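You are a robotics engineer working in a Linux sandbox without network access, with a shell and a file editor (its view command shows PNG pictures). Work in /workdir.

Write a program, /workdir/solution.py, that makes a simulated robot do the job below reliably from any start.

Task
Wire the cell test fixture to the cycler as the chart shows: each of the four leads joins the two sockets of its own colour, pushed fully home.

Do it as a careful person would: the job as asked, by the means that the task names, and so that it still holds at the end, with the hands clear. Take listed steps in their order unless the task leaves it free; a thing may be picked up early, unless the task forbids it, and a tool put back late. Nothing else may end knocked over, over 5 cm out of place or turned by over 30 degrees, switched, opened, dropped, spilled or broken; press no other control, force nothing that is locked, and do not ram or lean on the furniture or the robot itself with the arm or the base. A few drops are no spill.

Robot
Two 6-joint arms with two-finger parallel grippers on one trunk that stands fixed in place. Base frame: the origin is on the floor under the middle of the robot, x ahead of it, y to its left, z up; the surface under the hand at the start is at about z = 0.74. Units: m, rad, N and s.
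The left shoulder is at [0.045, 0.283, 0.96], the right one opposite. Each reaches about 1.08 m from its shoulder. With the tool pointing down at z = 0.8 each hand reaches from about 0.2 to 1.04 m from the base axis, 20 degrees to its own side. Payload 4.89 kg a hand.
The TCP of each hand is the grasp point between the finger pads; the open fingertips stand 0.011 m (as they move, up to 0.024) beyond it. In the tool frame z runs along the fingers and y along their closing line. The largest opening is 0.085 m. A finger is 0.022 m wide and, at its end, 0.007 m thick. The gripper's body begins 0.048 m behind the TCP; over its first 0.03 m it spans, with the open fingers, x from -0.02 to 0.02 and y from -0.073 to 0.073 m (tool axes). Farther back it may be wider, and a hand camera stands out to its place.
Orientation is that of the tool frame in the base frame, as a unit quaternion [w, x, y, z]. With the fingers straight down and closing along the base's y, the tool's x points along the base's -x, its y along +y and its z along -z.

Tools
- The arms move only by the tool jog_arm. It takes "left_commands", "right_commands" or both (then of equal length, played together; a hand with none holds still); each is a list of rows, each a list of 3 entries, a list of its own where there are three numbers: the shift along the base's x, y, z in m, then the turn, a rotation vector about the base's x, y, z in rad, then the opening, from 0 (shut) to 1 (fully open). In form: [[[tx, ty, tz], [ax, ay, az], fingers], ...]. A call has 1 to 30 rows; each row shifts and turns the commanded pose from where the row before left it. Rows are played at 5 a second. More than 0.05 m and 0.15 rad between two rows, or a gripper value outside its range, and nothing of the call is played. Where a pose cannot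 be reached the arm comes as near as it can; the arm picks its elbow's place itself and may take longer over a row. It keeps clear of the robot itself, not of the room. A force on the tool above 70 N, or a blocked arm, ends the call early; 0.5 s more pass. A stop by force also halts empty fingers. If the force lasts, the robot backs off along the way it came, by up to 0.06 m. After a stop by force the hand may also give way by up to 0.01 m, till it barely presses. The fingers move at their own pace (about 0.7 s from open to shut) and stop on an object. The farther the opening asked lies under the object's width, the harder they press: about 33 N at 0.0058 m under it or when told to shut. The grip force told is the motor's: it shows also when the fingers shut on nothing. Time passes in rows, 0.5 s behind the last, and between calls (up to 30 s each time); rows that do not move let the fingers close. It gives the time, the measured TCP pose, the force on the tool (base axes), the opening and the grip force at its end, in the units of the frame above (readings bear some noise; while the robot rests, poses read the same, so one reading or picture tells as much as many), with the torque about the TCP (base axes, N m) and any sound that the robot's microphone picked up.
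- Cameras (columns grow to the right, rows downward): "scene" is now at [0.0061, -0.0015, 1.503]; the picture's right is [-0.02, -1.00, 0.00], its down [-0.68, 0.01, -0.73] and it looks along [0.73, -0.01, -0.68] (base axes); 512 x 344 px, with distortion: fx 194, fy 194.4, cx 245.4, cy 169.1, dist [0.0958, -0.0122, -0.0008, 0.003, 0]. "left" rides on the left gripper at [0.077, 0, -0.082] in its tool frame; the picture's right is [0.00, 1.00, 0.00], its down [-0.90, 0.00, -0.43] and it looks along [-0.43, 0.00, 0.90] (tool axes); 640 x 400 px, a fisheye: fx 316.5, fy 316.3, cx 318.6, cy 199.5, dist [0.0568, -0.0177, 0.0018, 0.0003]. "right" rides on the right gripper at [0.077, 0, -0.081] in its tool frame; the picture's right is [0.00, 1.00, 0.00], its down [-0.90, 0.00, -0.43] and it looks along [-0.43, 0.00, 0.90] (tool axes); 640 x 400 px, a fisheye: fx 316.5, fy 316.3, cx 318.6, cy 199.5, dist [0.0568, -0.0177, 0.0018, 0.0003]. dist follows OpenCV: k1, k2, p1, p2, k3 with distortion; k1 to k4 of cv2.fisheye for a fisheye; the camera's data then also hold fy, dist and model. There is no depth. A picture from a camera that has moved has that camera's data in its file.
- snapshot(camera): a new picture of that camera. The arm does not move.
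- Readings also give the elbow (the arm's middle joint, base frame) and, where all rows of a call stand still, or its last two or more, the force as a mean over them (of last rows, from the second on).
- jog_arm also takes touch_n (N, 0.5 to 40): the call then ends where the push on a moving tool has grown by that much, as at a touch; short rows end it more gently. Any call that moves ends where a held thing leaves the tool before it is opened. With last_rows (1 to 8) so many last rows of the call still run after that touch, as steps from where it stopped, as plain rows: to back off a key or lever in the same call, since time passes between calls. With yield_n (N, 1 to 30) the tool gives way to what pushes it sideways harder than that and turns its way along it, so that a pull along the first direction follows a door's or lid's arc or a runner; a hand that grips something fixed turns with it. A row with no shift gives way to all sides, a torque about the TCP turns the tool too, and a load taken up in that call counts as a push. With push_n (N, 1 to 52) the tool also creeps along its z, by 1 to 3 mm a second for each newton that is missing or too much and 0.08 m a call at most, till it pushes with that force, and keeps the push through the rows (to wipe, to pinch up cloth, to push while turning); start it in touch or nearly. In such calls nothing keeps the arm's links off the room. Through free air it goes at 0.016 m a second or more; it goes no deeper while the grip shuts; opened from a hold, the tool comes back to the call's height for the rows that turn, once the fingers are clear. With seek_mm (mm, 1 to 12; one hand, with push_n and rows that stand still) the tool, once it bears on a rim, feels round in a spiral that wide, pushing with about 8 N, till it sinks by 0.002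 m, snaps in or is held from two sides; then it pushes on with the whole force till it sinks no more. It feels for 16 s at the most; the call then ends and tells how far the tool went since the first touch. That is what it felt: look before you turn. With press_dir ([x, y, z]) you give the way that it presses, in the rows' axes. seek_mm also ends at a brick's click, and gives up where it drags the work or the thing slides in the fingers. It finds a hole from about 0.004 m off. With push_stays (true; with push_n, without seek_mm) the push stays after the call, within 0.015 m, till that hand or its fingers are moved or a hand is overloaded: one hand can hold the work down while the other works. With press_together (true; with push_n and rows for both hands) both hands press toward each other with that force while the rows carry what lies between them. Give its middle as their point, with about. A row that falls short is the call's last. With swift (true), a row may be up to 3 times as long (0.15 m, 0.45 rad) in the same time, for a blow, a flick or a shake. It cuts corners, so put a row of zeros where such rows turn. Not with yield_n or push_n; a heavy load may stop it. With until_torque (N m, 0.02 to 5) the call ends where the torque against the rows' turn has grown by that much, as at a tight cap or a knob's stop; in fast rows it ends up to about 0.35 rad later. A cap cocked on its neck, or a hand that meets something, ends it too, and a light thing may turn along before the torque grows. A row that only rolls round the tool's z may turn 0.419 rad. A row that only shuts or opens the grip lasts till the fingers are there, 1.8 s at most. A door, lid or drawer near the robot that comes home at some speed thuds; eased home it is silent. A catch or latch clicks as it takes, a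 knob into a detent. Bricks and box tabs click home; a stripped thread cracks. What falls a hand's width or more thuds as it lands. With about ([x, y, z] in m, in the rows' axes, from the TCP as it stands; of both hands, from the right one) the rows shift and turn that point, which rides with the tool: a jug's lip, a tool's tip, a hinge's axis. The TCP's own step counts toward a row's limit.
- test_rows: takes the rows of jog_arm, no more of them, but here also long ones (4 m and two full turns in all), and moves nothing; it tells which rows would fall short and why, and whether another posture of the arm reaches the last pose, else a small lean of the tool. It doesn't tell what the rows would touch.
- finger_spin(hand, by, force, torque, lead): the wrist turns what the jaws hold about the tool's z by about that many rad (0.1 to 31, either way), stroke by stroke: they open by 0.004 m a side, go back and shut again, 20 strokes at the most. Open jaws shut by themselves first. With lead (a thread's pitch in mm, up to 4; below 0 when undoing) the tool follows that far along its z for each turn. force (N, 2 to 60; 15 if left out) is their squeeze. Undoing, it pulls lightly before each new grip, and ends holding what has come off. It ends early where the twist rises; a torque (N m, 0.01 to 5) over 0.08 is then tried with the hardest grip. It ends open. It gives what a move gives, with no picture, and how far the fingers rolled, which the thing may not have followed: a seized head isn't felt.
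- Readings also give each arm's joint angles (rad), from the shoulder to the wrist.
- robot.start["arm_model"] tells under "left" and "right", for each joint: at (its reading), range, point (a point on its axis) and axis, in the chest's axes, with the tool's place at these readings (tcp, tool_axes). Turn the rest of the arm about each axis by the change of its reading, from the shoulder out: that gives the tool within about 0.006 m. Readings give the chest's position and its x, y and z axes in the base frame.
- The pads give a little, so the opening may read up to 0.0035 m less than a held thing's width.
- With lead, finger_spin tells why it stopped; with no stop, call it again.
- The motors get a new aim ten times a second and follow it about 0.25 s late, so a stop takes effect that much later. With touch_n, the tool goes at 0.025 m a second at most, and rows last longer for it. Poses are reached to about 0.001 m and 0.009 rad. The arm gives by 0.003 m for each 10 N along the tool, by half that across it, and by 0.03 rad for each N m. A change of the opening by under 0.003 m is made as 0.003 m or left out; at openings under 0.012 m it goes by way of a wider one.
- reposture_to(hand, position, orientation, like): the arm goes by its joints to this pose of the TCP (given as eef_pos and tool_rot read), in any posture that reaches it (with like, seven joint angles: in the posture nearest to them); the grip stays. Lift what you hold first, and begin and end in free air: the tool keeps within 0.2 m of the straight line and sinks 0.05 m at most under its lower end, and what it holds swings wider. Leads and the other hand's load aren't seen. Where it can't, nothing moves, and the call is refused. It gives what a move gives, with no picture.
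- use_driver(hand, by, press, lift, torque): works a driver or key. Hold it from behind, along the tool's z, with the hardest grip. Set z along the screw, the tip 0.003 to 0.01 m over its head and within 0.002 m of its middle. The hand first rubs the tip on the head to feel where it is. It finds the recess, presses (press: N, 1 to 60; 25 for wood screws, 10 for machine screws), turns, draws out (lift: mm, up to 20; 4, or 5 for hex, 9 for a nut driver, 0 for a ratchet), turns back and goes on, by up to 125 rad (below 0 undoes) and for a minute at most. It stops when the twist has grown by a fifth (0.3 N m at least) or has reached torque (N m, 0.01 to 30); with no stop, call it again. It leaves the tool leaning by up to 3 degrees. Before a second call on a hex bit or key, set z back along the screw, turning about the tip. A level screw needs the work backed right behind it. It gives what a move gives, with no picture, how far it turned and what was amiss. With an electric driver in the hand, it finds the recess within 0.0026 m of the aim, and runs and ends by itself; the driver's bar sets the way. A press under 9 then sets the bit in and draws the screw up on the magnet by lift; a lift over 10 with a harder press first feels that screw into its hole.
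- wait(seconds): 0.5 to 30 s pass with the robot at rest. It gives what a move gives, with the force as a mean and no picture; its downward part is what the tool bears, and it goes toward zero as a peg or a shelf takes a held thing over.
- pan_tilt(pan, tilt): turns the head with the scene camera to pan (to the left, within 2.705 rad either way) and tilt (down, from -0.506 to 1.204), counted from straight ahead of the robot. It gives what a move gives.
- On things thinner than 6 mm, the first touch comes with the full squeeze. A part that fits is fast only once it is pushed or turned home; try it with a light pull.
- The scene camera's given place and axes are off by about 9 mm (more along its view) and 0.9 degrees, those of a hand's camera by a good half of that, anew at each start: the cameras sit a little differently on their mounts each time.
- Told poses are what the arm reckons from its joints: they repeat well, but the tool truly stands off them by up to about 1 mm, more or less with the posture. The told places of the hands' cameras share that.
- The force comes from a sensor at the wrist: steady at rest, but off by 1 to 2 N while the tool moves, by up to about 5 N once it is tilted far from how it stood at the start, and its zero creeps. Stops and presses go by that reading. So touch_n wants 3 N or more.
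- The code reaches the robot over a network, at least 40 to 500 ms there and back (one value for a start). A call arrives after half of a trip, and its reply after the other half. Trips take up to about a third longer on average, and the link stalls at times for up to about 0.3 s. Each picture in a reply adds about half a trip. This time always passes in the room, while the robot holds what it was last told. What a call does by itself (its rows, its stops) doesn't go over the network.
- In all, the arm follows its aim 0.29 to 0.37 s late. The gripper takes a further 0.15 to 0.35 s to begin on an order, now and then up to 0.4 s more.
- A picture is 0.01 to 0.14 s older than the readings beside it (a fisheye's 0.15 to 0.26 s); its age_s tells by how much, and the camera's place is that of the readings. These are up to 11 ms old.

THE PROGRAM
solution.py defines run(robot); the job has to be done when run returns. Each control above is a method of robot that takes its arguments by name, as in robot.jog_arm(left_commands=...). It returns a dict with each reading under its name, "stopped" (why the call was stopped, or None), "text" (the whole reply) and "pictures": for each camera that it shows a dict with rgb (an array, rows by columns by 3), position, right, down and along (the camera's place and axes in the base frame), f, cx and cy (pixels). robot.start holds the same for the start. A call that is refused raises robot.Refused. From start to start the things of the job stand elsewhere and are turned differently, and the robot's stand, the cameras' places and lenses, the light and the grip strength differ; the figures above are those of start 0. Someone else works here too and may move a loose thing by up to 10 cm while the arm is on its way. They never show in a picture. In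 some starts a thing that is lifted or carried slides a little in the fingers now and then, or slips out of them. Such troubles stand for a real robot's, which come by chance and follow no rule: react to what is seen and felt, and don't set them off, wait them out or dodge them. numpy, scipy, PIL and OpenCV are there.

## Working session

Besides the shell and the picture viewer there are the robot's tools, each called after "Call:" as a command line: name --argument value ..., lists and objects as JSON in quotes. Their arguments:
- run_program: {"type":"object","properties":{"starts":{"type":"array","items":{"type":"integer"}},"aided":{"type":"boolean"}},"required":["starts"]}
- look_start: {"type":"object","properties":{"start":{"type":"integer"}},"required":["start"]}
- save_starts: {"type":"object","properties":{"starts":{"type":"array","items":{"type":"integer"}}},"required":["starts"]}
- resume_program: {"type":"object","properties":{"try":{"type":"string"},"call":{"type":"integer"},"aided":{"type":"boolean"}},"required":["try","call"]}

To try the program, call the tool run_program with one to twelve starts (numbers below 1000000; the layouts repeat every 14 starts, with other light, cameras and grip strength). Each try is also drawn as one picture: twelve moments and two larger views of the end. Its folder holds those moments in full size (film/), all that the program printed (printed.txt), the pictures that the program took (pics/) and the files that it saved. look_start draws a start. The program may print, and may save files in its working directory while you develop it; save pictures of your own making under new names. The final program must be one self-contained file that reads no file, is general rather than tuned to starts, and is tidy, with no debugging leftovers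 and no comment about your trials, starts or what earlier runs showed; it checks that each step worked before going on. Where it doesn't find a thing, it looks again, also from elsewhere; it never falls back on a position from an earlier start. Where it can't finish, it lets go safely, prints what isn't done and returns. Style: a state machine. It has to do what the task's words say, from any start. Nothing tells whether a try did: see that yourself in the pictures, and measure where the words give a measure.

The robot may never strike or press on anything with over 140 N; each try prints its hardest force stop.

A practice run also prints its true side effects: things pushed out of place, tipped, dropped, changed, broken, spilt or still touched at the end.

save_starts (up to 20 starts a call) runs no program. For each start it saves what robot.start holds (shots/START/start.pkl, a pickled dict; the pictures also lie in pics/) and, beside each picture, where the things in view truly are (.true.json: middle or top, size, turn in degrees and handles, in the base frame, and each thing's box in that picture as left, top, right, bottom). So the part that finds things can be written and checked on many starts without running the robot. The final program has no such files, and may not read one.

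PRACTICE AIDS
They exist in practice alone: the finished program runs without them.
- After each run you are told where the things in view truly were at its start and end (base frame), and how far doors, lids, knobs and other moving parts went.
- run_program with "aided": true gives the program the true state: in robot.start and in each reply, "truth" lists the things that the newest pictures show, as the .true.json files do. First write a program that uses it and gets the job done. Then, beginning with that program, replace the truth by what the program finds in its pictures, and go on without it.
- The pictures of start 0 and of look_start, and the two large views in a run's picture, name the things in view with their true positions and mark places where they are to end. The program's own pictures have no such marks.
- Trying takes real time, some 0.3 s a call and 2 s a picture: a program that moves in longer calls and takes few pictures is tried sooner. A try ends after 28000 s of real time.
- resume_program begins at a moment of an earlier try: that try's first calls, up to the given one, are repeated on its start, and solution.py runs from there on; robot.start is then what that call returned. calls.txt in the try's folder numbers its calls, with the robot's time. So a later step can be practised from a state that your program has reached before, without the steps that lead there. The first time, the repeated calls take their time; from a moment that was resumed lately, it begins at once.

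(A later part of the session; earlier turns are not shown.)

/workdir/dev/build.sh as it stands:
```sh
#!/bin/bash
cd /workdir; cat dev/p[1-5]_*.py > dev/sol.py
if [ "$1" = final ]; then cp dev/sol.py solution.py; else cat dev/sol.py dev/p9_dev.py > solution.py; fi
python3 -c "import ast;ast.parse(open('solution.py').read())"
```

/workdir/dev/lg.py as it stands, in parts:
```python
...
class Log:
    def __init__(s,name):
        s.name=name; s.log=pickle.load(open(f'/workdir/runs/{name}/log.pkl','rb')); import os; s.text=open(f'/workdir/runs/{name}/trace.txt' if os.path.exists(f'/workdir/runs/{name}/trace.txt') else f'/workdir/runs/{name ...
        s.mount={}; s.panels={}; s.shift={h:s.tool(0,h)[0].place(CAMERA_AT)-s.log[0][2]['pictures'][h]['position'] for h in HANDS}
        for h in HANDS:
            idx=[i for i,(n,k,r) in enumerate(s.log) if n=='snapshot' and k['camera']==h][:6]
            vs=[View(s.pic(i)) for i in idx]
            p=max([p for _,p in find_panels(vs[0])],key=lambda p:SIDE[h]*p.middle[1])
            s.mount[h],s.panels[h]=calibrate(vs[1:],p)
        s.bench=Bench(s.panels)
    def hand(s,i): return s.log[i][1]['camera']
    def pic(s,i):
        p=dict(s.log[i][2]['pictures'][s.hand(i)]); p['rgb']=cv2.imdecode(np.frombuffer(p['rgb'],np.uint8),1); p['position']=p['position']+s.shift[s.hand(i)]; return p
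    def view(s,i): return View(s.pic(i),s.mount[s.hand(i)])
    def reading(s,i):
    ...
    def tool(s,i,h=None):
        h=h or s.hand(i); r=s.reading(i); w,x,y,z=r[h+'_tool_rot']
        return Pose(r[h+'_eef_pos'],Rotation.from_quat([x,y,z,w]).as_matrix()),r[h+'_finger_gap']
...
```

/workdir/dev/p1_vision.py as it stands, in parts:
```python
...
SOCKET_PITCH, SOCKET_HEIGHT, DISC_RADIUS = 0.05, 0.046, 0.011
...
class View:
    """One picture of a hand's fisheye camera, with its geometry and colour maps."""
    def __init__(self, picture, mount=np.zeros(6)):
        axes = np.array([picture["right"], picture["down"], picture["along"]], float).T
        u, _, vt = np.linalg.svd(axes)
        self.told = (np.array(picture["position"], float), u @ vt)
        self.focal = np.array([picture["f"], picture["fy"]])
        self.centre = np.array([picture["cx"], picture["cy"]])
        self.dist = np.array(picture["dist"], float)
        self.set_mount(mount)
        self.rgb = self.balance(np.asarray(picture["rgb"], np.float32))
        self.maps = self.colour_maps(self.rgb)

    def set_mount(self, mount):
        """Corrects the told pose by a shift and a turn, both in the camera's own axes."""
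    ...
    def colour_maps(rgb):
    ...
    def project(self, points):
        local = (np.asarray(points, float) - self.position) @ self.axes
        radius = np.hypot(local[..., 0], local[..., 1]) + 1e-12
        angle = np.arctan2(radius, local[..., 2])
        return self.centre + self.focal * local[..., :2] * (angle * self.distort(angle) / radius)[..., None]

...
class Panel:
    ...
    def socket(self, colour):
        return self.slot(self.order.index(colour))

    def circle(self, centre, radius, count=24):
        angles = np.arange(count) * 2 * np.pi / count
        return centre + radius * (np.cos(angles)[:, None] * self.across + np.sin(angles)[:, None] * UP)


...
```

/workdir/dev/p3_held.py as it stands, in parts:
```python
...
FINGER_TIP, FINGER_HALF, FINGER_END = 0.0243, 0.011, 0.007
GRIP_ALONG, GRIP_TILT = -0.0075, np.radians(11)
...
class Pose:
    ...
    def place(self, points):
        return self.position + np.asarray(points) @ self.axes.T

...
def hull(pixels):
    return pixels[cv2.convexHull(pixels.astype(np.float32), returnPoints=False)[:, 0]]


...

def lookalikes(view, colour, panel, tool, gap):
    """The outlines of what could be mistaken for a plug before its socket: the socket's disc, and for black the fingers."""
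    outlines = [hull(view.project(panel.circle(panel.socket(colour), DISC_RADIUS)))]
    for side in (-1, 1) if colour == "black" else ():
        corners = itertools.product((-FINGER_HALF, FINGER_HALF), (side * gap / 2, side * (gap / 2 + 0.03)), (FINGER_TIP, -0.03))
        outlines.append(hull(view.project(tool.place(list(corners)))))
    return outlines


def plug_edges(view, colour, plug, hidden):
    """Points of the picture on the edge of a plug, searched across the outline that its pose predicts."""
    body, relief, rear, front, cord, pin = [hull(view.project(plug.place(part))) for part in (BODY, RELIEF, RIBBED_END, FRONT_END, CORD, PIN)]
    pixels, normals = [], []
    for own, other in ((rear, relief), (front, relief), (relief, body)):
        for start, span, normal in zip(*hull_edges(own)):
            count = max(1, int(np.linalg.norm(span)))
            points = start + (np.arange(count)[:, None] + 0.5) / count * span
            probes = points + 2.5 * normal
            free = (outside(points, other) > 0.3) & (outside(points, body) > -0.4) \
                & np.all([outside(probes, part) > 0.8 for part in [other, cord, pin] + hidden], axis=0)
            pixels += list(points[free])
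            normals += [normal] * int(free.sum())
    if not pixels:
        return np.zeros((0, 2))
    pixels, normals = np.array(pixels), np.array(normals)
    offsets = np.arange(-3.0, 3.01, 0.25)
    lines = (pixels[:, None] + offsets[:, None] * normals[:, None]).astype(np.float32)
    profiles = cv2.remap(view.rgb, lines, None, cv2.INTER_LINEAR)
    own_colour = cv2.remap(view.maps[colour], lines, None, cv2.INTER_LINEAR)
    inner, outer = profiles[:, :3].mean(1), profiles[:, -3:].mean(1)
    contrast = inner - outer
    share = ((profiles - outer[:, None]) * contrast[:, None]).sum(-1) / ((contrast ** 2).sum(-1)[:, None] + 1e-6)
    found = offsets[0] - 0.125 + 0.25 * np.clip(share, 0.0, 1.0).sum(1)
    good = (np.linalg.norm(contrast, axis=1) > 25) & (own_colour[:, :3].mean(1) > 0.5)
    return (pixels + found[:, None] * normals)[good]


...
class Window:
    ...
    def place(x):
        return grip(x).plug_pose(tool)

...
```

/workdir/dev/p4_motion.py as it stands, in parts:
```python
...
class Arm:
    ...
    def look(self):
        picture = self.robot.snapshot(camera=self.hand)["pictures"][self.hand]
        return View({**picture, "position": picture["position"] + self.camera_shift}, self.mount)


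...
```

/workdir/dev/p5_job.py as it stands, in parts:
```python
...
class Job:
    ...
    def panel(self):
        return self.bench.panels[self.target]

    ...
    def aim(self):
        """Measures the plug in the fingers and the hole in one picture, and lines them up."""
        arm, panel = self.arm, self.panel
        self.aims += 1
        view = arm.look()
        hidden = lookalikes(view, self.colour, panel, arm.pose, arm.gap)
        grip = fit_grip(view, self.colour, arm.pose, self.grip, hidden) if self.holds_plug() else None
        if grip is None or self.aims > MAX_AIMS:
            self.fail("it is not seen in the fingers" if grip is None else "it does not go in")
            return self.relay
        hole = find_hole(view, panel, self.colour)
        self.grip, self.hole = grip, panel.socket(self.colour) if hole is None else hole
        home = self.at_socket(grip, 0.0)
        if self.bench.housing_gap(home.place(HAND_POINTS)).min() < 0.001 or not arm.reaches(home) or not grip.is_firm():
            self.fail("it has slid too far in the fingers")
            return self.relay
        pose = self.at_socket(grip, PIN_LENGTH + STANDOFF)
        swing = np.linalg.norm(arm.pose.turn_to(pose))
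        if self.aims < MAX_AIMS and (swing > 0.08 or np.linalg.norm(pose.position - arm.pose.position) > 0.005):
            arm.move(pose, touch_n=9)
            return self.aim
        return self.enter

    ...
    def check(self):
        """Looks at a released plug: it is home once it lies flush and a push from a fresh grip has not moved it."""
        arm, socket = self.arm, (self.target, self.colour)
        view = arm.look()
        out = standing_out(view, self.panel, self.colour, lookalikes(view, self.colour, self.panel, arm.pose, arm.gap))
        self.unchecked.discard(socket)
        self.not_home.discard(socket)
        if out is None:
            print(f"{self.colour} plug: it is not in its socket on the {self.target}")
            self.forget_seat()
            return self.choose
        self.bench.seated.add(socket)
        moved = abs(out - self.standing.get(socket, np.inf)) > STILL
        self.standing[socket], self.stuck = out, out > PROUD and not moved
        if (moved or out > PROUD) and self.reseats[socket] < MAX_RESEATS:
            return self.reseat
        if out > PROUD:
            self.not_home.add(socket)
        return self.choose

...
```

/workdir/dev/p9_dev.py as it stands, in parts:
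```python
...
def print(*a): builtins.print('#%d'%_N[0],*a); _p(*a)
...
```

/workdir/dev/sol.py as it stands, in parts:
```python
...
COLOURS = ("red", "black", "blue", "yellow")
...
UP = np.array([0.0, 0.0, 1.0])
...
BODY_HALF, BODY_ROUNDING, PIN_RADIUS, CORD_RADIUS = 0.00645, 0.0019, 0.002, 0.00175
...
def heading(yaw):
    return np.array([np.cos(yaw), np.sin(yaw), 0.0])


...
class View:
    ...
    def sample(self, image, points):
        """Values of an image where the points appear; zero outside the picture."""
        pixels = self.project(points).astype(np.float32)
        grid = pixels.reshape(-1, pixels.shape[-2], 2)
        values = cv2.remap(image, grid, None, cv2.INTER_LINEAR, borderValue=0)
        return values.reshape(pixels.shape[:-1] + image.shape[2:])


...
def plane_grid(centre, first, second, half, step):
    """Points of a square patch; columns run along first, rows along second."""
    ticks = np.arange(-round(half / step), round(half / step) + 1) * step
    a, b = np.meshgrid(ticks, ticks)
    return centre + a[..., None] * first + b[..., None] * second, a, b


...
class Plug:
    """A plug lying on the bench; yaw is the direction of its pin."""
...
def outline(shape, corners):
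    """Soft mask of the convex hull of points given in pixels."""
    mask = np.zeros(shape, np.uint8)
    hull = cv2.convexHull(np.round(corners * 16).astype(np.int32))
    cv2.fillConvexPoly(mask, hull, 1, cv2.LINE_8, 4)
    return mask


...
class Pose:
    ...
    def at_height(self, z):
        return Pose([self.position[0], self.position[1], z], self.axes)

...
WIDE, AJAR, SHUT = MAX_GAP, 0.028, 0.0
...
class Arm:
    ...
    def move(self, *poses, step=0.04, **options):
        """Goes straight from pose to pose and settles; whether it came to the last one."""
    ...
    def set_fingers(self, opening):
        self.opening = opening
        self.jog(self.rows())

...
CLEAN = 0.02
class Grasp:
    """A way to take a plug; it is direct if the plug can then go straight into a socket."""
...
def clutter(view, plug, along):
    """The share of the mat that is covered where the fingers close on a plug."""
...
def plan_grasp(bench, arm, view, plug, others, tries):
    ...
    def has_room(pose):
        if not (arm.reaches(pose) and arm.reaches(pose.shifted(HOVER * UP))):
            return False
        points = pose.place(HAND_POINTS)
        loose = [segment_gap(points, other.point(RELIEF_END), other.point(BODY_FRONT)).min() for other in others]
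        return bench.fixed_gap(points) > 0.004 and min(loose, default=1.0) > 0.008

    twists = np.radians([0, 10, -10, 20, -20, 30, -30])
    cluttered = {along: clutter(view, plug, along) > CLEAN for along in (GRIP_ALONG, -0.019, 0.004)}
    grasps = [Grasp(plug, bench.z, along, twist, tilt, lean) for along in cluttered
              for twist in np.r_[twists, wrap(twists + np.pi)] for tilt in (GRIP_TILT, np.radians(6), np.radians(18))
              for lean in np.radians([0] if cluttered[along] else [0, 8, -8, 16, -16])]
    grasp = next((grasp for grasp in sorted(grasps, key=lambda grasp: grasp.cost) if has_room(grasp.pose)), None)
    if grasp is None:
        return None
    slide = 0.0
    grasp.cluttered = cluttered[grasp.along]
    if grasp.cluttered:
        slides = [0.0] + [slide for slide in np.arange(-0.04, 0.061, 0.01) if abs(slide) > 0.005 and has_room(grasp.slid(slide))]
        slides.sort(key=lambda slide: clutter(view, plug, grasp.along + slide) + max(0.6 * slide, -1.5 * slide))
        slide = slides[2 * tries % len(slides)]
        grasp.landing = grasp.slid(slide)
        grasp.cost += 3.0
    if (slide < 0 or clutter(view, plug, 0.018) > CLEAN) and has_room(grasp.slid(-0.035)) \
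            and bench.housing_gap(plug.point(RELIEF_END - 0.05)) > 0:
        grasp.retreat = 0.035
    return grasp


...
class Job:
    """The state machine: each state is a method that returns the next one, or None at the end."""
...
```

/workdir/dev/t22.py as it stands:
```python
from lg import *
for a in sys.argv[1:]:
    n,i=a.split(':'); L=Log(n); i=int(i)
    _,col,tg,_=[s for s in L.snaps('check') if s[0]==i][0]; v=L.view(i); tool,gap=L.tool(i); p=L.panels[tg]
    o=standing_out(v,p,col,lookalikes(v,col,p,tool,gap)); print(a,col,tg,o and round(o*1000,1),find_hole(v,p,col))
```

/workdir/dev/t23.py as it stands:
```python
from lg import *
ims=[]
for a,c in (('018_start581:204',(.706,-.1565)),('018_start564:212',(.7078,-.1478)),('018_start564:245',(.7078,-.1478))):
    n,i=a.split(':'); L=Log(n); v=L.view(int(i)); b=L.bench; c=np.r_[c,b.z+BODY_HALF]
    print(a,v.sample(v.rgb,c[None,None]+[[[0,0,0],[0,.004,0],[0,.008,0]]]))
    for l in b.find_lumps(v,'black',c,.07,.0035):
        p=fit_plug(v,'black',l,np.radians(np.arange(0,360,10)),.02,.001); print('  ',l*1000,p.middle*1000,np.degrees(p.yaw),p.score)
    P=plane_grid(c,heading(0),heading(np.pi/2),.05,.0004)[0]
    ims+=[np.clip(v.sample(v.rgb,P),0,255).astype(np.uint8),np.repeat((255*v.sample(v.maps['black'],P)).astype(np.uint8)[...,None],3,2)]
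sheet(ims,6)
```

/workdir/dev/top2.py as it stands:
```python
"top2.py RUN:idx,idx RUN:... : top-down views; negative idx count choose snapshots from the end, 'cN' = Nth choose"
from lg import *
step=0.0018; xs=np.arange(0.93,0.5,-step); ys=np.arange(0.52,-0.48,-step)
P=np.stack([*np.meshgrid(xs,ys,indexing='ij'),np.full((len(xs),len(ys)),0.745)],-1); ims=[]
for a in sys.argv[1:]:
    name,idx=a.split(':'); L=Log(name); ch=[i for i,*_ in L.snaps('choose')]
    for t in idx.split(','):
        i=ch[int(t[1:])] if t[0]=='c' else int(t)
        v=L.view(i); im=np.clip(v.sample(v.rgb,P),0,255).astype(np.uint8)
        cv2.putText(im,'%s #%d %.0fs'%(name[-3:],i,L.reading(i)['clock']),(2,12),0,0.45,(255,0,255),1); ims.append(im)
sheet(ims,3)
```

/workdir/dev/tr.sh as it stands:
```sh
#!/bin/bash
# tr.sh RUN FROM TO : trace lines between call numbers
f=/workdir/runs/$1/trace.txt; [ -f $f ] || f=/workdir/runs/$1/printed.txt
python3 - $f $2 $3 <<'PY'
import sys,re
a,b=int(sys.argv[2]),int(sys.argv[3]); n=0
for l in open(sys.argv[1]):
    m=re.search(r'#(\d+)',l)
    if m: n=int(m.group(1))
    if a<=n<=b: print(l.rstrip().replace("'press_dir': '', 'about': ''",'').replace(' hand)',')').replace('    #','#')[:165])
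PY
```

View /workdir/view/a.png

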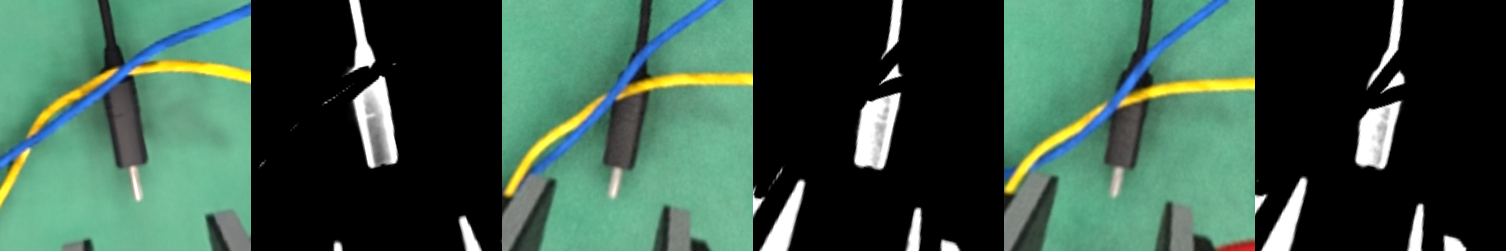

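```bash
cd /workdir && python3 - <<'EOF'
import re
p='dev/p3_held.py'; s=open(p).read()
old=s[s.index("def lookalikes("):s.index("def plug_edges(")]
new='''def mark_fingers(view, tool, gap):
    """Notes where the hand's own black fingers appear in its picture, so that they are not taken for plugs."""
    for side in (-1, 1):
        corners = itertools.product((-FINGER_HALF, FINGER_HALF), (side * gap / 2, side * (gap / 2 + 0.03)), (FINGER_TIP, -0.03))
        view.fingers.append(hull(view.project(tool.place(list(corners)))))
        view.maps["black"][outline(view.rgb.shape[:2], view.fingers[-1]) > 0] = 0.0
    return view


def lookalikes(view, colour, panel):
    """The outlines of what could be mistaken for a plug before its socket: the socket's disc, and for black the fingers."""
    disc = hull(view.project(panel.circle(panel.socket(colour), DISC_RADIUS)))
    return [disc] + (view.fingers if colour == "black" else [])


'''
s=s.replace(old,new); open(p,'w').write(s)
p='dev/p1_vision.py'; s=open(p).read()
s=s.replace("        self.maps = self.colour_maps(self.rgb)\n","        self.maps = self.colour_maps(self.rgb)\n        self.fingers = []\n"); open(p,'w').write(s)
p='dev/p4_motion.py'; s=open(p).read()
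s=s.replace('''        return View({**picture, "position": picture["position"] + self.camera_shift}, self.mount)
''','''        view = View({**picture, "position": picture["position"] + self.camera_shift}, self.mount)
        return mark_fingers(view, self.pose, self.gap)
'''); open(p,'w').write(s)
p='dev/p5_job.py'; s=open(p).read()
s=s.replace("lookalikes(view, self.colour, panel, arm.pose, arm.gap)","lookalikes(view, self.colour, panel)").replace("lookalikes(view, self.colour, self.panel, arm.pose, arm.gap)","lookalikes(view, self.colour, self.panel)"); open(p,'w').write(s)
p='dev/lg.py'; s=open(p).read()
s=s.replace("def view(s,i): return View(s.pic(i),s.mount[s.hand(i)])","def view(s,i): return mark_fingers(View(s.pic(i),s.mount[s.hand(i)]),*s.tool(i))")
s=s.replace("vs=[View(s.pic(i)) for i in idx]","vs=[mark_fingers(View(s.pic(i)),*s.tool(i)) for i in idx]"); open(p,'w').write(s)
EOF
sed -i 's/lookalikes(v,col,p,tool,gap)/lookalikes(v,col,p)/' dev/t22.py; dev/build.sh; cd dev; python3 t23.py; grep -l "lookalikes" t*.py
```

```text
018_start581:204 [[[91.3 85.  85.4]
  [98.  91.7 91.9]
  [97.3 91.5 92. ]]]
   [ 704.  -164.5  746. ] [ 706.  -156.5  746. ] 80.00000000000001 0.8595763444900513
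   [ 701.  -184.5  746. ] [ 704.  -164.5  746. ] 80.00000000000001 0.6886792182922363
018_start564:212 [[[83.9 78.6 77.3]
  [81.2 77.7 74.3]
  [86.2 81.9 78.3]]]
   [ 707.8 -150.8  744.9] [ 706.8 -146.8  744.9] 99.99999999999999 0.761290431022644
018_start564:245 [[[83.3 77.7 75.2]
  [82.5 78.2 76.1]
  [84.  80.1 79.7]]]
   [ 706.8 -147.8  744.9] [ 706.8 -146.8  744.9] 99.99999999999999 0.742777407169342
t12.py
t22.py
t9.py
```

```bash
cd /workdir; dev/tr.sh 018_start560 194 222 | grep -v "^  \[set_down"; dev/tr.sh 018_start577 166 202| grep -v "^  \[set_down"; cd dev; python3 top2.py 018_start560:c5,c6,c7,c8,c9,c10 018_start577:c4,c5,c6,c7,c8,c9,c10,c11,c12
```

```text
  [choose #195] black left->left at [ 748.  -105.3] yaw 37 sc 0.86 | along -8 twist 0 tilt 11 lean 0 cost 3.0 clut 1 land -30 retreat 35
  [approach #197] black left->left at [ 747.5 -104.8] yaw 37 sc 0.96 | along -8 twist 0 tilt 11 lean 0 cost 3.0 clut 1 land -10 retreat 35
#199 408s l touch=4 [0.7313, -0.1175, 0.7669] [0.0, 0.2, 1.6] 0.0285 row 9 (left): touch
#200 410s l touch=6 [0.7383, -0.1117, 0.7709] [-1.0, -0.6, -0.3] 0.0285
#202 413s l touch=9 [0.725, -0.1237, 0.7744] [2.1, -1.0, 1.5] 0.0139 row 1 (left): touch
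  [take #202] grip [-6.7  0.  25.5] tilt 11.0 gap 13.9
#203 417s l touch=9 [0.7309, -0.1031, 0.8325] [3.9, -3.2, -3.3] 0.0139 row 3 (left): touch
black plug: the carry ended early
  [carry #203]
#204 418s l touch=9 [0.7305, -0.1032, 0.8329] [4.5, -3.7, -3.3] 0.0139
#205 422s l touch=4 [0.7291, -0.1035, 0.7816] [0.7, -0.7, 0.1] 0.0143 row 16 (left): touch
  [choose #209] black left->left at [ 747.  -102.3] yaw 28 sc 0.86 | along -8 twist 0 tilt 11 lean 0 cost 3.0 clut 1 land -40 retreat 35
  [approach #211] black left->left at [ 747.  -101.3] yaw 28 sc 1.13 | along -8 twist 0 tilt 11 lean 0 cost 0.0 clut 0 land 0 retreat 35
#213 437s l touch=4 [0.7377, -0.1067, 0.7679] [-0.8, -0.6, 2.0] 0.0285 row 9 (left): touch
#216 441s l touch=9 [0.7257, -0.1149, 0.7725] [3.5, -1.4, 1.8] 0.0124 row 1 (left): touch
  [take #216] grip [-7.1 -0.  23.7] tilt 11.0 gap 12.4
#217 445s l touch=9 [0.7273, -0.1116, 0.8313] [5.7, -2.5, -3.1] 0.0124 row 3 (left): touch
black plug: the carry ended early
  [carry #217]
#218 446s l touch=9 [0.727, -0.112, 0.832] [6.2, -2.6, -3.5] 0.0124
#219 448s l touch=4 [0.7251, -0.1117, 0.8027] [-0.8, -0.4, -0.3] 0.0133 row 10 (left): touch
  [choose #167] blue right->right at [715.1 136.9] yaw -57 sc 0.94 | along -8 twist 0 tilt 11 lean 0 cost 3.0 clut 1 land -40 retreat 35
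  [approach #169] blue right->right at [715.6 136.9] yaw -57 sc 0.86 | along -8 twist 0 tilt 11 lean 0 cost 3.0 clut 1 land 0 retreat 35
#171 390s r touch=4 [0.7103, 0.1471, 0.7692] [0.2, 0.6, 1.5] 0.028 row 9 (right): touch
#172 391s r touch=6 [0.7093, 0.147, 0.7706] [0.4, 0.1, 0.1] 0.028
#174 395s r touch=9 [0.703, 0.1591, 0.7743] [1.4, 3.2, 4.4] 0.0132 row 1 (right): touch
  [take #174] grip [-6.6 -0.  26.1] tilt 11.0 gap 13.2
#175 404s r touch=9 [0.7603, 0.0233, 0.8317] [1.0, 0.2, -0.4] 0.0136 row 7 (right): touch
#176 406s r touch=9 [0.7675, 0.0117, 0.8338] [3.5, 4.7, -2.2] 0.0136 row 2 (right): touch
blue plug: the carry ended early
  [carry #176]
#177 408s r touch=9 [0.7672, 0.0119, 0.8338] [3.1, 4.2, -2.0] 0.0136
#178 411s r touch=4 [0.767, 0.0117, 0.7863] [0.2, 2.0, 2.4] 0.0136 row 15 (right): touch
  [choose #182]
  [choose #186] black left->left at [792.1 -67.6] yaw 55 sc 0.83 | along -8 twist 0 tilt 11 lean 0 cost 3.0 clut 1 land -20 retreat 35
  [approach #188] black left->left at [794.6 -67.6] yaw 57 sc 1.00 | along -8 twist 0 tilt 11 lean 0 cost 0.0 clut 0 land 0 retreat 35
#190 439s l touch=4 [0.7884, -0.0766, 0.7774] [1.7, -1.2, 1.8] 0.028 row 6 (left): touch
black plug: the fingers met something above the bench
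  [take #190] grip [-6.6 -0.  26.1] tilt 11.0 gap 28.0
  [choose #193]
  [choose #197]
  [choose #201]
red plug: it does not lie free, so it is drawn out by its cord
```

View /workdir/view/a.png

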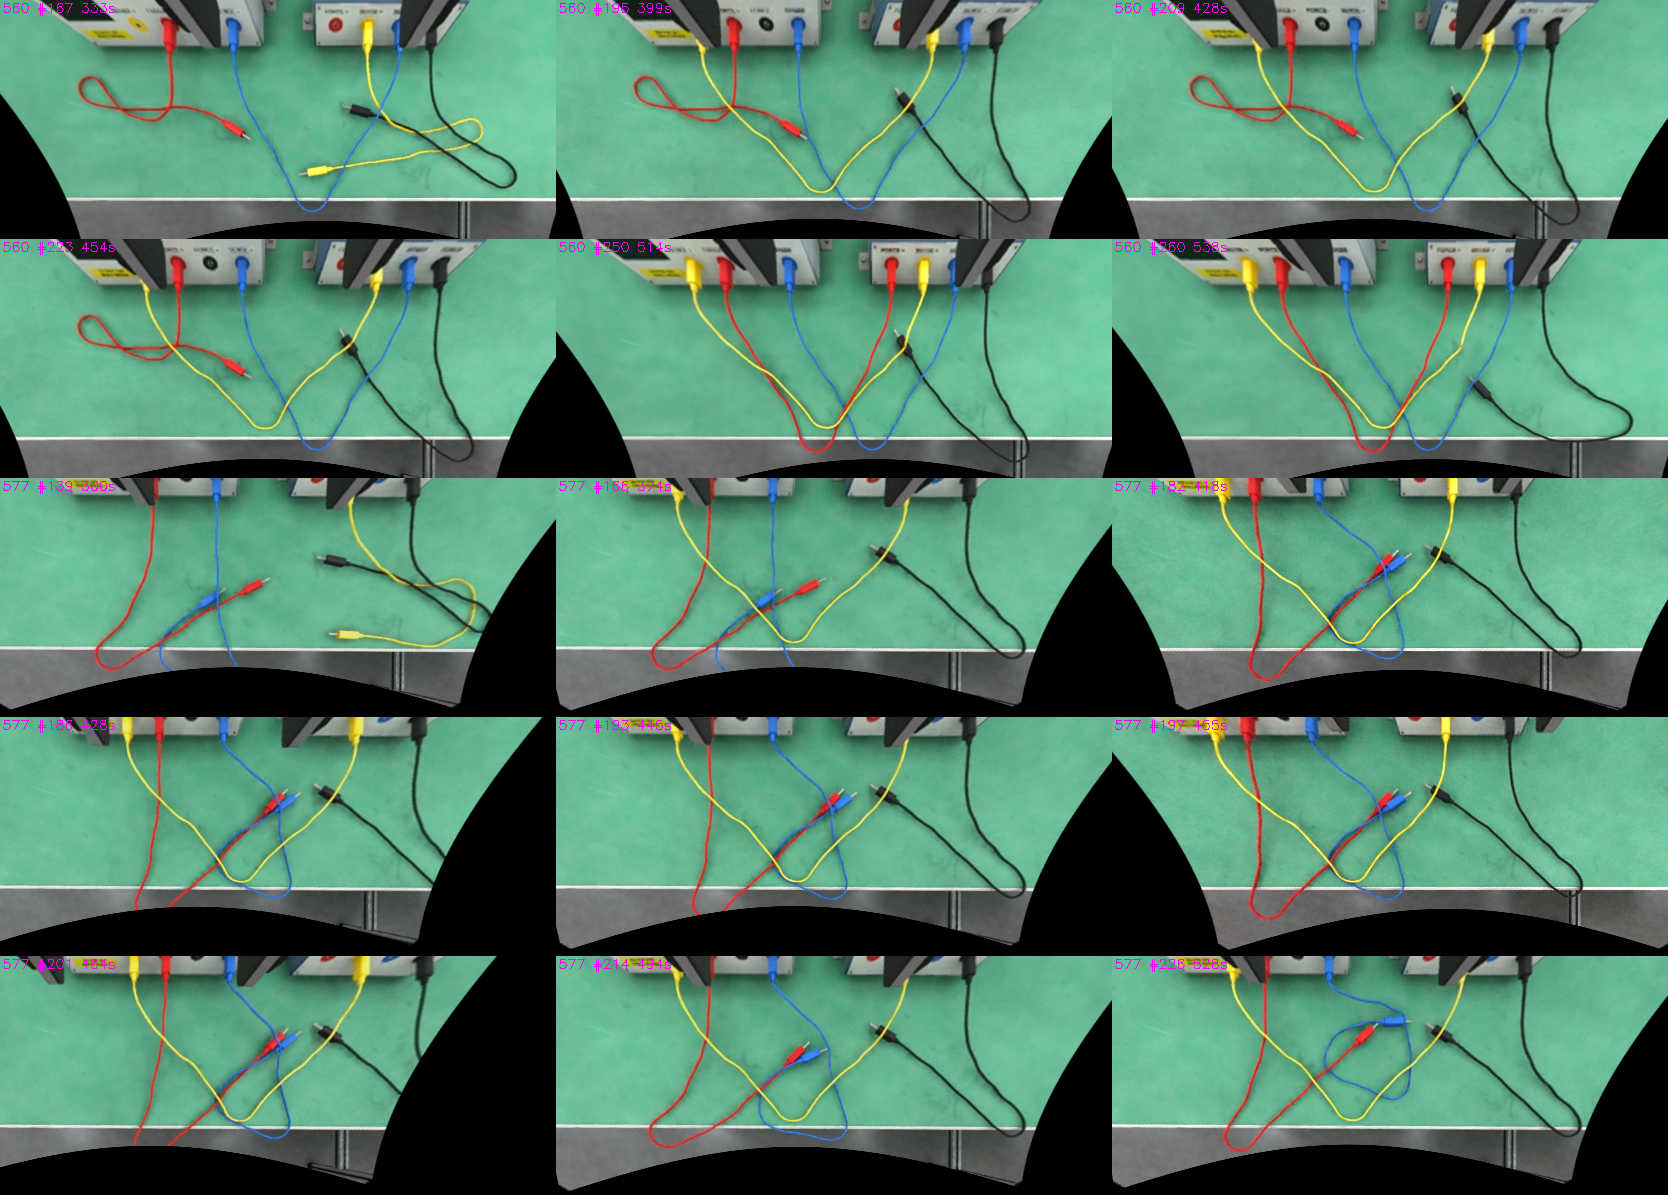

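```bash
cd /workdir/dev; cat > t24.py <<'EOF'
"outcome of each take against how much the plug is crossed"
from lg import *
import glob,os
from multiprocessing import Pool
def one(name):
    L=Log(name); out=[]; ev=[(m.group(1),int(m.group(2)),m.group(3),m.start()) for m in re.finditer(r'\[(\w+) #(\d+)\] ?(.*)',L.text)]
    for k,(n,i,info,pos) in enumerate(ev):
        if n=='approach' and info:
            m=re.match(r'(\w+) .*at \[(.*?)\] yaw (\S+) .*clut (\d) land (\S+) retreat (\S+)',info); col=m.group(1)
            plug=Plug(col,np.r_[np.array(m.group(2).split(),float)/1000,L.bench.z+BODY_HALF],np.radians(float(m.group(3))),1)
            end=next((e for e in ev[k:] if e[0]=='choose'),ev[-1]); txt=L.text[pos:end[3]]
            fails=re.findall(r'plug: (.*)',txt); fails=[f for f in fails if 'drawn out' not in f]
            j=max(q for q in range(i+1) if L.log[q][0]=='snapshot'); v=L.view(j)
            oth=np.max([v.maps[c] for c in COLOURS if c!=col],0)
            P,a,b=plane_grid(plug.middle+BODY_HALF*UP,heading(plug.yaw),heading(plug.yaw+np.pi/2),.035,.001); s=v.sample(oth,P)
            z=lambda lo,hi:s[(a>lo)&(a<hi)&(abs(b)<.004)].mean()
            cl=clutter(v,plug,GRIP_ALONG); rs=bool(re.search(r'touch=9[^\n]*touch\n  \[take',txt))
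            if int(m.group(4)) or fails or float(m.group(6)): out.append('%s #%d %s clut %.2f rear %.2f body %.2f pin %.2f land %s retr %s%s %s'%(name[-3:],i,col[:3],cl,z(-.033,-.018),z(-.018,.0125),z(.0125,.03),m.group(5),m.group(6),'!'*rs,'FAIL '+fails[0][:25] if fails else ''))
    return out
names=[os.path.basename(d) for d in sorted(glob.glob('/workdir/runs/01[5-8]_*'))]
with Pool(2) as p: R=sum(p.map(one,names),[])
R.sort(key=lambda l:float(l.split()[4])); print('\n'.join(R))
EOF
python3 t24.py > /tmp/t24.txt; wc -l /tmp/t24.txt; grep -c FAIL /tmp/t24.txt; awk '$5>=0.02 || /FAIL/' /tmp/t24.txt; echo; awk '$5<0.02' /tmp/t24.txt | wc -l
```

```text
84 /tmp/t24.txt
34
287 #243 red clut 0.00 rear 0.00 body 0.14 pin 0.34 land 0 retr 35 FAIL the fingers met something
288 #296 red clut 0.00 rear 0.02 body 0.01 pin 0.38 land 0 retr 35 FAIL the fingers met something
293 #229 red clut 0.00 rear 0.00 body 0.01 pin 0.02 land 0 retr 0 FAIL the carry ended early
428 #282 bla clut 0.00 rear 0.00 body 0.00 pin 0.03 land 0 retr 35 FAIL the fingers shut to 0.0 m
569 #32 red clut 0.00 rear 0.01 body 0.01 pin 0.05 land 0 retr 0 FAIL the pin missed the hole
560 #211 bla clut 0.00 rear 0.00 body 0.00 pin 0.41 land 0 retr 35! FAIL the carry ended early
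577 #188 bla clut 0.00 rear 0.00 body 0.21 pin 0.11 land 0 retr 35 FAIL the fingers met something
561 #265 red clut 0.01 rear 0.00 body 0.01 pin 0.03 land 0 retr 35 FAIL the carry ended early
569 #213 blu clut 0.02 rear 0.00 body 0.00 pin 0.55 land -10 retr 35 
566 #193 yel clut 0.02 rear 0.00 body 0.00 pin 0.29 land -10 retr 35 
572 #73 bla clut 0.02 rear 0.00 body 0.00 pin 0.03 land 0 retr 35 
583 #182 blu clut 0.02 rear 0.00 body 0.00 pin 0.53 land 0 retr 35 
577 #229 red clut 0.03 rear 0.00 body 0.02 pin 0.54 land -10 retr 35 
577 #285 bla clut 0.03 rear 0.00 body 0.23 pin 0.04 land 0 retr 35 FAIL the fingers met something
570 #222 blu clut 0.04 rear 0.00 body 0.00 pin 0.02 land 10 retr 0 
289 #301 bla clut 0.06 rear 0.00 body 0.00 pin 0.02 land -10 retr 0 
428 #84 bla clut 0.06 rear 0.00 body 0.00 pin 0.02 land 10 retr 0 
561 #277 red clut 0.06 rear 0.00 body 0.02 pin 0.06 land 10 retr 35 
572 #213 bla clut 0.06 rear 0.02 body 0.00 pin 0.01 land 10 retr 0 
283 #279 bla clut 0.07 rear 0.01 body 0.00 pin 0.03 land 50 retr 0 
288 #317 red clut 0.07 rear 0.26 body 0.01 pin 0.02 land 10 retr 0 
290 #171 blu clut 0.07 rear 0.00 body 0.00 pin 0.59 land -10 retr 35 
290 #200 red clut 0.08 rear 0.20 body 0.01 pin 0.00 land 10 retr 0 
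569 #243 bla clut 0.08 rear 0.59 body 0.08 pin 0.05 land -10 retr 0 FAIL the carry ended early
287 #250 red clut 0.09 rear 0.00 body 0.11 pin 0.33 land -30 retr 35 
288 #303 red clut 0.09 rear 0.02 body 0.13 pin 0.00 land -30 retr 35 
293 #361 bla clut 0.09 rear 0.41 body 0.01 pin 0.05 land -30 retr 35 FAIL the carry ended early
568 #182 blu clut 0.09 rear 0.40 body 0.05 pin 0.04 land 40 retr 35! 
573 #180 bla clut 0.09 rear 0.00 body 0.29 pin 0.01 land -10 retr 35 
288 #180 blu clut 0.10 rear 0.43 body 0.03 pin 0.01 land 40 retr 35! 
293 #148 yel clut 0.10 rear 0.00 body 0.09 pin 0.00 land 40 retr 35 
571 #190 blu clut 0.10 rear 0.01 body 0.00 pin 0.04 land 10 retr 0 
283 #193 blu clut 0.11 rear 0.03 body 0.00 pin 0.52 land 0 retr 35 
289 #124 bla clut 0.11 rear 0.00 body 0.00 pin 0.03 land 20 retr 0 
567 #203 bla clut 0.12 rear 0.01 body 0.30 pin 0.06 land 60 retr 0 FAIL the carry ended early
289 #148 bla clut 0.13 rear 0.00 body 0.00 pin 0.04 land 10 retr 0 
577 #257 blu clut 0.13 rear 0.00 body 0.00 pin 0.02 land 30 retr 0 
288 #248 red clut 0.14 rear 0.31 body 0.13 pin 0.02 land 0 retr 0 FAIL the fingers met something
289 #78 bla clut 0.14 rear 0.00 body 0.01 pin 0.04 land 20 retr 0 
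572 #183 yel clut 0.14 rear 0.00 body 0.08 pin 0.00 land -10 retr 0 
289 #136 bla clut 0.15 rear 0.00 body 0.00 pin 0.03 land 20 retr 0 
560 #197 bla clut 0.15 rear 0.00 body 0.31 pin 0.03 land -10 retr 35! FAIL the carry ended early
287 #216 bla clut 0.16 rear 0.51 body 0.00 pin 0.02 land 10 retr 0 
290 #229 bla clut 0.16 rear 0.47 body 0.00 pin 0.07 land 20 retr 0 
281 #414 bla clut 0.16 rear 0.42 body 0.01 pin 0.06 land 0 retr 35 FAIL the fingers met something
293 #202 yel clut 0.16 rear 0.13 body 0.00 pin 0.00 land 20 retr 0 
289 #394 yel clut 0.17 rear 0.00 body 0.03 pin 0.06 land 50 retr 35 FAIL the carry ended early
293 #329 bla clut 0.19 rear 0.10 body 0.01 pin 0.09 land -40 retr 35 FAIL the fingers shut to 0.8 m
288 #262 red clut 0.20 rear 0.15 body 0.11 pin 0.00 land 0 retr 0 FAIL the carry ended early
290 #115 blu clut 0.20 rear 0.00 body 0.00 pin 0.22 land -20 retr 35 
288 #237 red clut 0.22 rear 0.03 body 0.12 pin 0.01 land 30 retr 0 FAIL the carry ended early
281 #407 bla clut 0.22 rear 0.70 body 0.03 pin 0.07 land -10 retr 35 FAIL the fingers met something
562 #226 red clut 0.22 rear 0.01 body 0.19 pin 0.00 land 40 retr 0 
281 #421 bla clut 0.23 rear 0.66 body 0.04 pin 0.07 land 0 retr 0 FAIL the fingers met something
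288 #255 red clut 0.24 rear 0.22 body 0.12 pin 0.00 land -10 retr 0 FAIL the fingers met something
283 #86 blu clut 0.25 rear 0.00 body 0.00 pin 0.06 land 50 retr 35 
283 #255 bla clut 0.26 rear 0.42 body 0.22 pin 0.24 land -30 retr 35 FAIL the fingers shut to 1.9 m
564 #218 red clut 0.26 rear 0.00 body 0.12 pin 0.03 land 30 retr 0 
577 #169 blu clut 0.26 rear 0.01 body 0.00 pin 0.00 land 0 retr 35! FAIL the carry ended early
289 #408 yel clut 0.27 rear 0.00 body 0.01 pin 0.10 land -40 retr 35 
563 #178 blu clut 0.28 rear 0.05 body 0.00 pin 0.02 land 60 retr 35 FAIL the fingers met something
289 #235 bla clut 0.30 rear 0.00 body 0.00 pin 0.05 land 20 retr 0 FAIL the fingers shut to 0.0 m
289 #278 bla clut 0.30 rear 0.00 body 0.00 pin 0.03 land 60 retr 0 FAIL the fingers shut to 0.0 m
577 #216 blu clut 0.30 rear 0.00 body 0.00 pin 0.01 land 10 retr 0 
283 #265 bla clut 0.31 rear 0.15 body 0.25 pin 0.05 land -40 retr 35 FAIL the carry ended early
289 #356 yel clut 0.31 rear 0.00 body 0.03 pin 0.22 land -30 retr 35 FAIL the fingers shut to 0.0 m
561 #250 red clut 0.31 rear 0.35 body 0.01 pin 0.01 land -20 retr 35 FAIL it is not seen in the fin
571 #245 red clut 0.31 rear 0.00 body 0.27 pin 0.06 land 50 retr 35 
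289 #268 bla clut 0.32 rear 0.00 body 0.00 pin 0.03 land 40 retr 0 FAIL the fingers shut to 0.0 m
289 #289 bla clut 0.41 rear 0.01 body 0.01 pin 0.02 land 40 retr 0 
289 #201 bla clut 0.42 rear 0.00 body 0.00 pin 0.07 land 20 retr 0 FAIL the fingers shut to 0.0 m
289 #215 bla clut 0.47 rear 0.00 body 0.00 pin 0.03 land -40 retr 35 FAIL the fingers shut to 26.0 
289 #225 bla clut 0.47 rear 0.00 body 0.00 pin 0.05 land 20 retr 0 FAIL the fingers shut to 0.0 m

19
```

```bash
cd /workdir && python3 - <<'EOF'
p='dev/p4_motion.py'; s=open(p).read()
s=s.replace('''    cluttered = {along: clutter(view, plug, along) > CLEAN for along in (GRIP_ALONG, -0.019, 0.004)}
    grasps = [Grasp(plug, bench.z, along, twist, tilt, lean) for along in cluttered
''','''    clutters = {along: clutter(view, plug, along) for along in (GRIP_ALONG, -0.019, 0.004)}
    grasps = [Grasp(plug, bench.z, along, twist, tilt, lean) for along in clutters
''')
s=s.replace("np.radians([0] if cluttered[along] else","np.radians([0] if clutters[along] > CLEAN else")
s=s.replace("grasp.cluttered = cluttered[grasp.along]","grasp.cluttered = clutters[grasp.along] > CLEAN")
s=s.replace("        grasp.cost += 3.0\n","        grasp.cost += 3.0 + 22.0 * clutters[grasp.along]\n")
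open(p,'w').write(s)
EOF
dev/build.sh; cp dev/sol.py dev/sol_v019.py
cat >> solution.py <<'EOF'
_carry=Job.carry
def carry(self):
    if len(self.bench.seated)==4 and not getattr(self,'dropped',0):
        self.dropped=1; p=self.arm.pose; X=0.52 if self.bench.middle[0]>0.87 else 0.44
        self.arm.move(p.at_height(.84), Pose([X,p.position[1],.84],p.axes), Pose([X,p.position[1],.76],p.axes),touch_n=9)
        self.arm.set_fingers(AJAR); print('EXPERIMENT: dropped',self.colour)
        return self.choose
    return _carry(self)
Job.carry=carry
EOF
```

```text
(no output)
```

Call:
run_program --starts '[702,710]' --aided true

```text
start 702: the program ran to its end; ended at 1298 s after 506 calls; force stops 0; side effects: none; picture: runs/019_start702/film.png
truly, at the start (base frame, m): blue test lead middle [0.656, 0.265, 0.742]; blue banana plug middle [0.675, 0.087, 0.746], turned -167.0 degrees; blue banana plug middle [0.718, 0.097, 0.746], turned -167.0 degrees; red test lead middle [0.76, 0.257, 0.743]; red banana plug middle [0.78, 0.079, 0.746], turned -166.0 degrees; red banana plug middle [0.823, 0.09, 0.746], turned -166.0 degrees; yellow test lead middle [0.651, -0.306, 0.742]; yellow banana plug middle [0.667, -0.128, 0.746], turned -12.0 degrees; yellow banana plug middle [0.71, -0.138, 0.746], turned -12.0 degrees; black test lead middle [0.755, -0.312, 0.743]; black banana plug middle [0.759, -0.133, 0.746], turned -8.0 degrees; black banana plug middle [0.802, -0.14, 0.746], turned -8.0 degrees
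truly, at the end (base frame, m): blue test lead middle [0.723, 0.009, 0.757]; blue banana plug middle [0.882, -0.13, 0.786], turned -90.0 degrees; blue banana plug middle [0.882, 0.13, 0.786], turned -90.0 degrees; red test lead middle [0.719, 0.103, 0.76]; red banana plug middle [0.882, -0.03, 0.786], turned -90.0 degrees; red banana plug middle [0.882, 0.23, 0.786], turned -90.0 degrees; yellow test lead middle [0.668, -0.054, 0.659]; yellow banana plug middle [0.612, -0.053, 0.385], turned -12.0 degrees; yellow banana plug middle [0.882, -0.08, 0.786], turned -90.0 degrees; black test lead middle [0.742, -0.015, 0.76]; black banana plug middle [0.882, 0.18, 0.786], turned -90.0 degrees; black banana plug middle [0.882, -0.18, 0.786], turned -90.0 degrees
#149 EXPERIMENT: dropped yellow
#156 yellow plug: it does not lie free, so it is drawn out by its cord
#174 yellow plug: it does not lie free, so it is drawn out by its cord
#195 yellow plug: it does not lie free, so it is drawn out by its cord
#216 yellow plug: it does not lie free, so it is drawn out by its cord
#237 yellow plug: it does not lie free, so it is drawn out by its cord
#258 yellow plug: it does not lie free, so it is drawn out by its cord
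#279 yellow plug: it does not lie free, so it is drawn out by its cord
#300 yellow plug: it does not lie free, so it is drawn out by its cord
#321 yellow plug: it does not lie free, so it is drawn out by its cord
#342 yellow plug: it does not lie free, so it is drawn out by its cord
#414 red plug: the fingers met something above the bench
#421 red plug: the fingers met something above the bench
#428 red plug: the fingers met something above the bench
#431 red plug: it does not lie free, so it is drawn out by its cord
#453 red plug: it has slid too far in the fingers
#506 Not done: yellow on the left.
{'take': 12, 'relay': 1, 'aim': 9, 'withdraw': 0, 'reseat': 8, 'tug': 11} seeks 2

start 710: the program ran to its end; ended at 1106 s after 487 calls; force stops 0; side effects: none; picture: runs/019_start710/film.png
truly, at the start (base frame, m): blue test lead middle [0.584, 0.3, 0.74]; blue banana plug middle [0.615, 0.124, 0.746], turned -163.0 degrees; blue banana plug middle [0.657, 0.137, 0.746], turned -163.0 degrees; red test lead middle [0.712, 0.216, 0.743]; red banana plug middle [0.653, 0.045, 0.746], turned 177.0 degrees; red banana plug middle [0.697, 0.043, 0.746], turned 177.0 degrees; yellow test lead middle [0.583, -0.346, 0.739]; yellow banana plug middle [0.615, -0.17, 0.746], turned -17.0 degrees; yellow banana plug middle [0.657, -0.184, 0.746], turned -17.0 degrees; black test lead middle [0.753, -0.209, 0.743]; black banana plug middle [0.702, -0.047, 0.746], turned 25.0 degrees; black banana plug middle [0.742, -0.028, 0.746], turned 25.0 degrees
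truly, at the end (base frame, m): blue test lead middle [0.687, -0.034, 0.76]; blue banana plug middle [0.832, 0.08, 0.786], turned -90.0 degrees; blue banana plug middle [0.832, -0.18, 0.786], turned -90.0 degrees; red test lead middle [0.684, 0.03, 0.78]; red banana plug middle [0.832, -0.08, 0.786], turned -90.0 degrees; red banana plug middle [0.832, 0.18, 0.786], turned -90.0 degrees; yellow test lead middle [0.618, -0.131, 0.659]; yellow banana plug middle [0.563, -0.123, 0.386], turned 1.0 degrees; yellow banana plug middle [0.832, -0.13, 0.786], turned -90.0 degrees; black test lead middle [0.695, -0.069, 0.755]; black banana plug middle [0.832, 0.13, 0.786], turned -90.0 degrees
#151 EXPERIMENT: dropped yellow
#162 yellow plug: it does not lie free, so it is drawn out by its cord
#184 yellow plug: it does not lie free, so it is drawn out by its cord
#205 yellow plug: it does not lie free, so it is drawn out by its cord
#226 yellow plug: it does not lie free, so it is drawn out by its cord
#247 yellow plug: it does not lie free, so it is drawn out by its cord
#268 yellow plug: it does not lie free, so it is drawn out by its cord
#289 yellow plug: it does not lie free, so it is drawn out by its cord
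#310 yellow plug: it does not lie free, so it is drawn out by its cord
#331 yellow plug: it does not lie free, so it is drawn out by its cord
#352 yellow plug: it does not lie free, so it is drawn out by its cord
#431 blue plug: the carry ended early
#487 Not done: yellow on the left.
{'take': 9, 'relay': 0, 'aim': 8, 'withdraw': 0, 'reseat': 8, 'tug': 10} seeks 1
```

```bash
cd /workdir; dev/tr.sh 019_start702 149 220 | grep -v choose; cd dev; python3 top2.py 019_start702:c5,c8,c11,c14 019_start710:c5,c9,c12,c15,c18
```

```text
  [carry #149]
yellow plug: it does not lie free, so it is drawn out by its cord
#159 380s r touch=4 [0.6632, -0.1445, 0.7636] [-0.2, 0.2, 1.5] 0.0276 row 9 (right): touch
#162 389s r touch=6 [0.7448, -0.1566, 0.7775] [0.1, -0.2, 0.1] 0.0016
  [tug #163]
yellow plug: it does not lie free, so it is drawn out by its cord
#180 432s r touch=4 [0.647, -0.1698, 0.7638] [0.3, 0.3, 0.8] 0.0283 row 9 (right): touch
#183 444s r touch=6 [0.802, -0.1682, 0.7764] [-0.3, -0.3, 0.4] 0.0016
  [tug #184]
yellow plug: it does not lie free, so it is drawn out by its cord
#201 488s r touch=4 [0.6719, -0.1699, 0.7638] [0.2, 0.1, 1.0] 0.0283 row 9 (right): touch
#204 500s r touch=6 [0.8253, -0.2052, 0.7764] [-0.5, -0.4, 1.0] 0.0016
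  [tug #205]
yellow plug: it does not lie free, so it is drawn out by its cord
```

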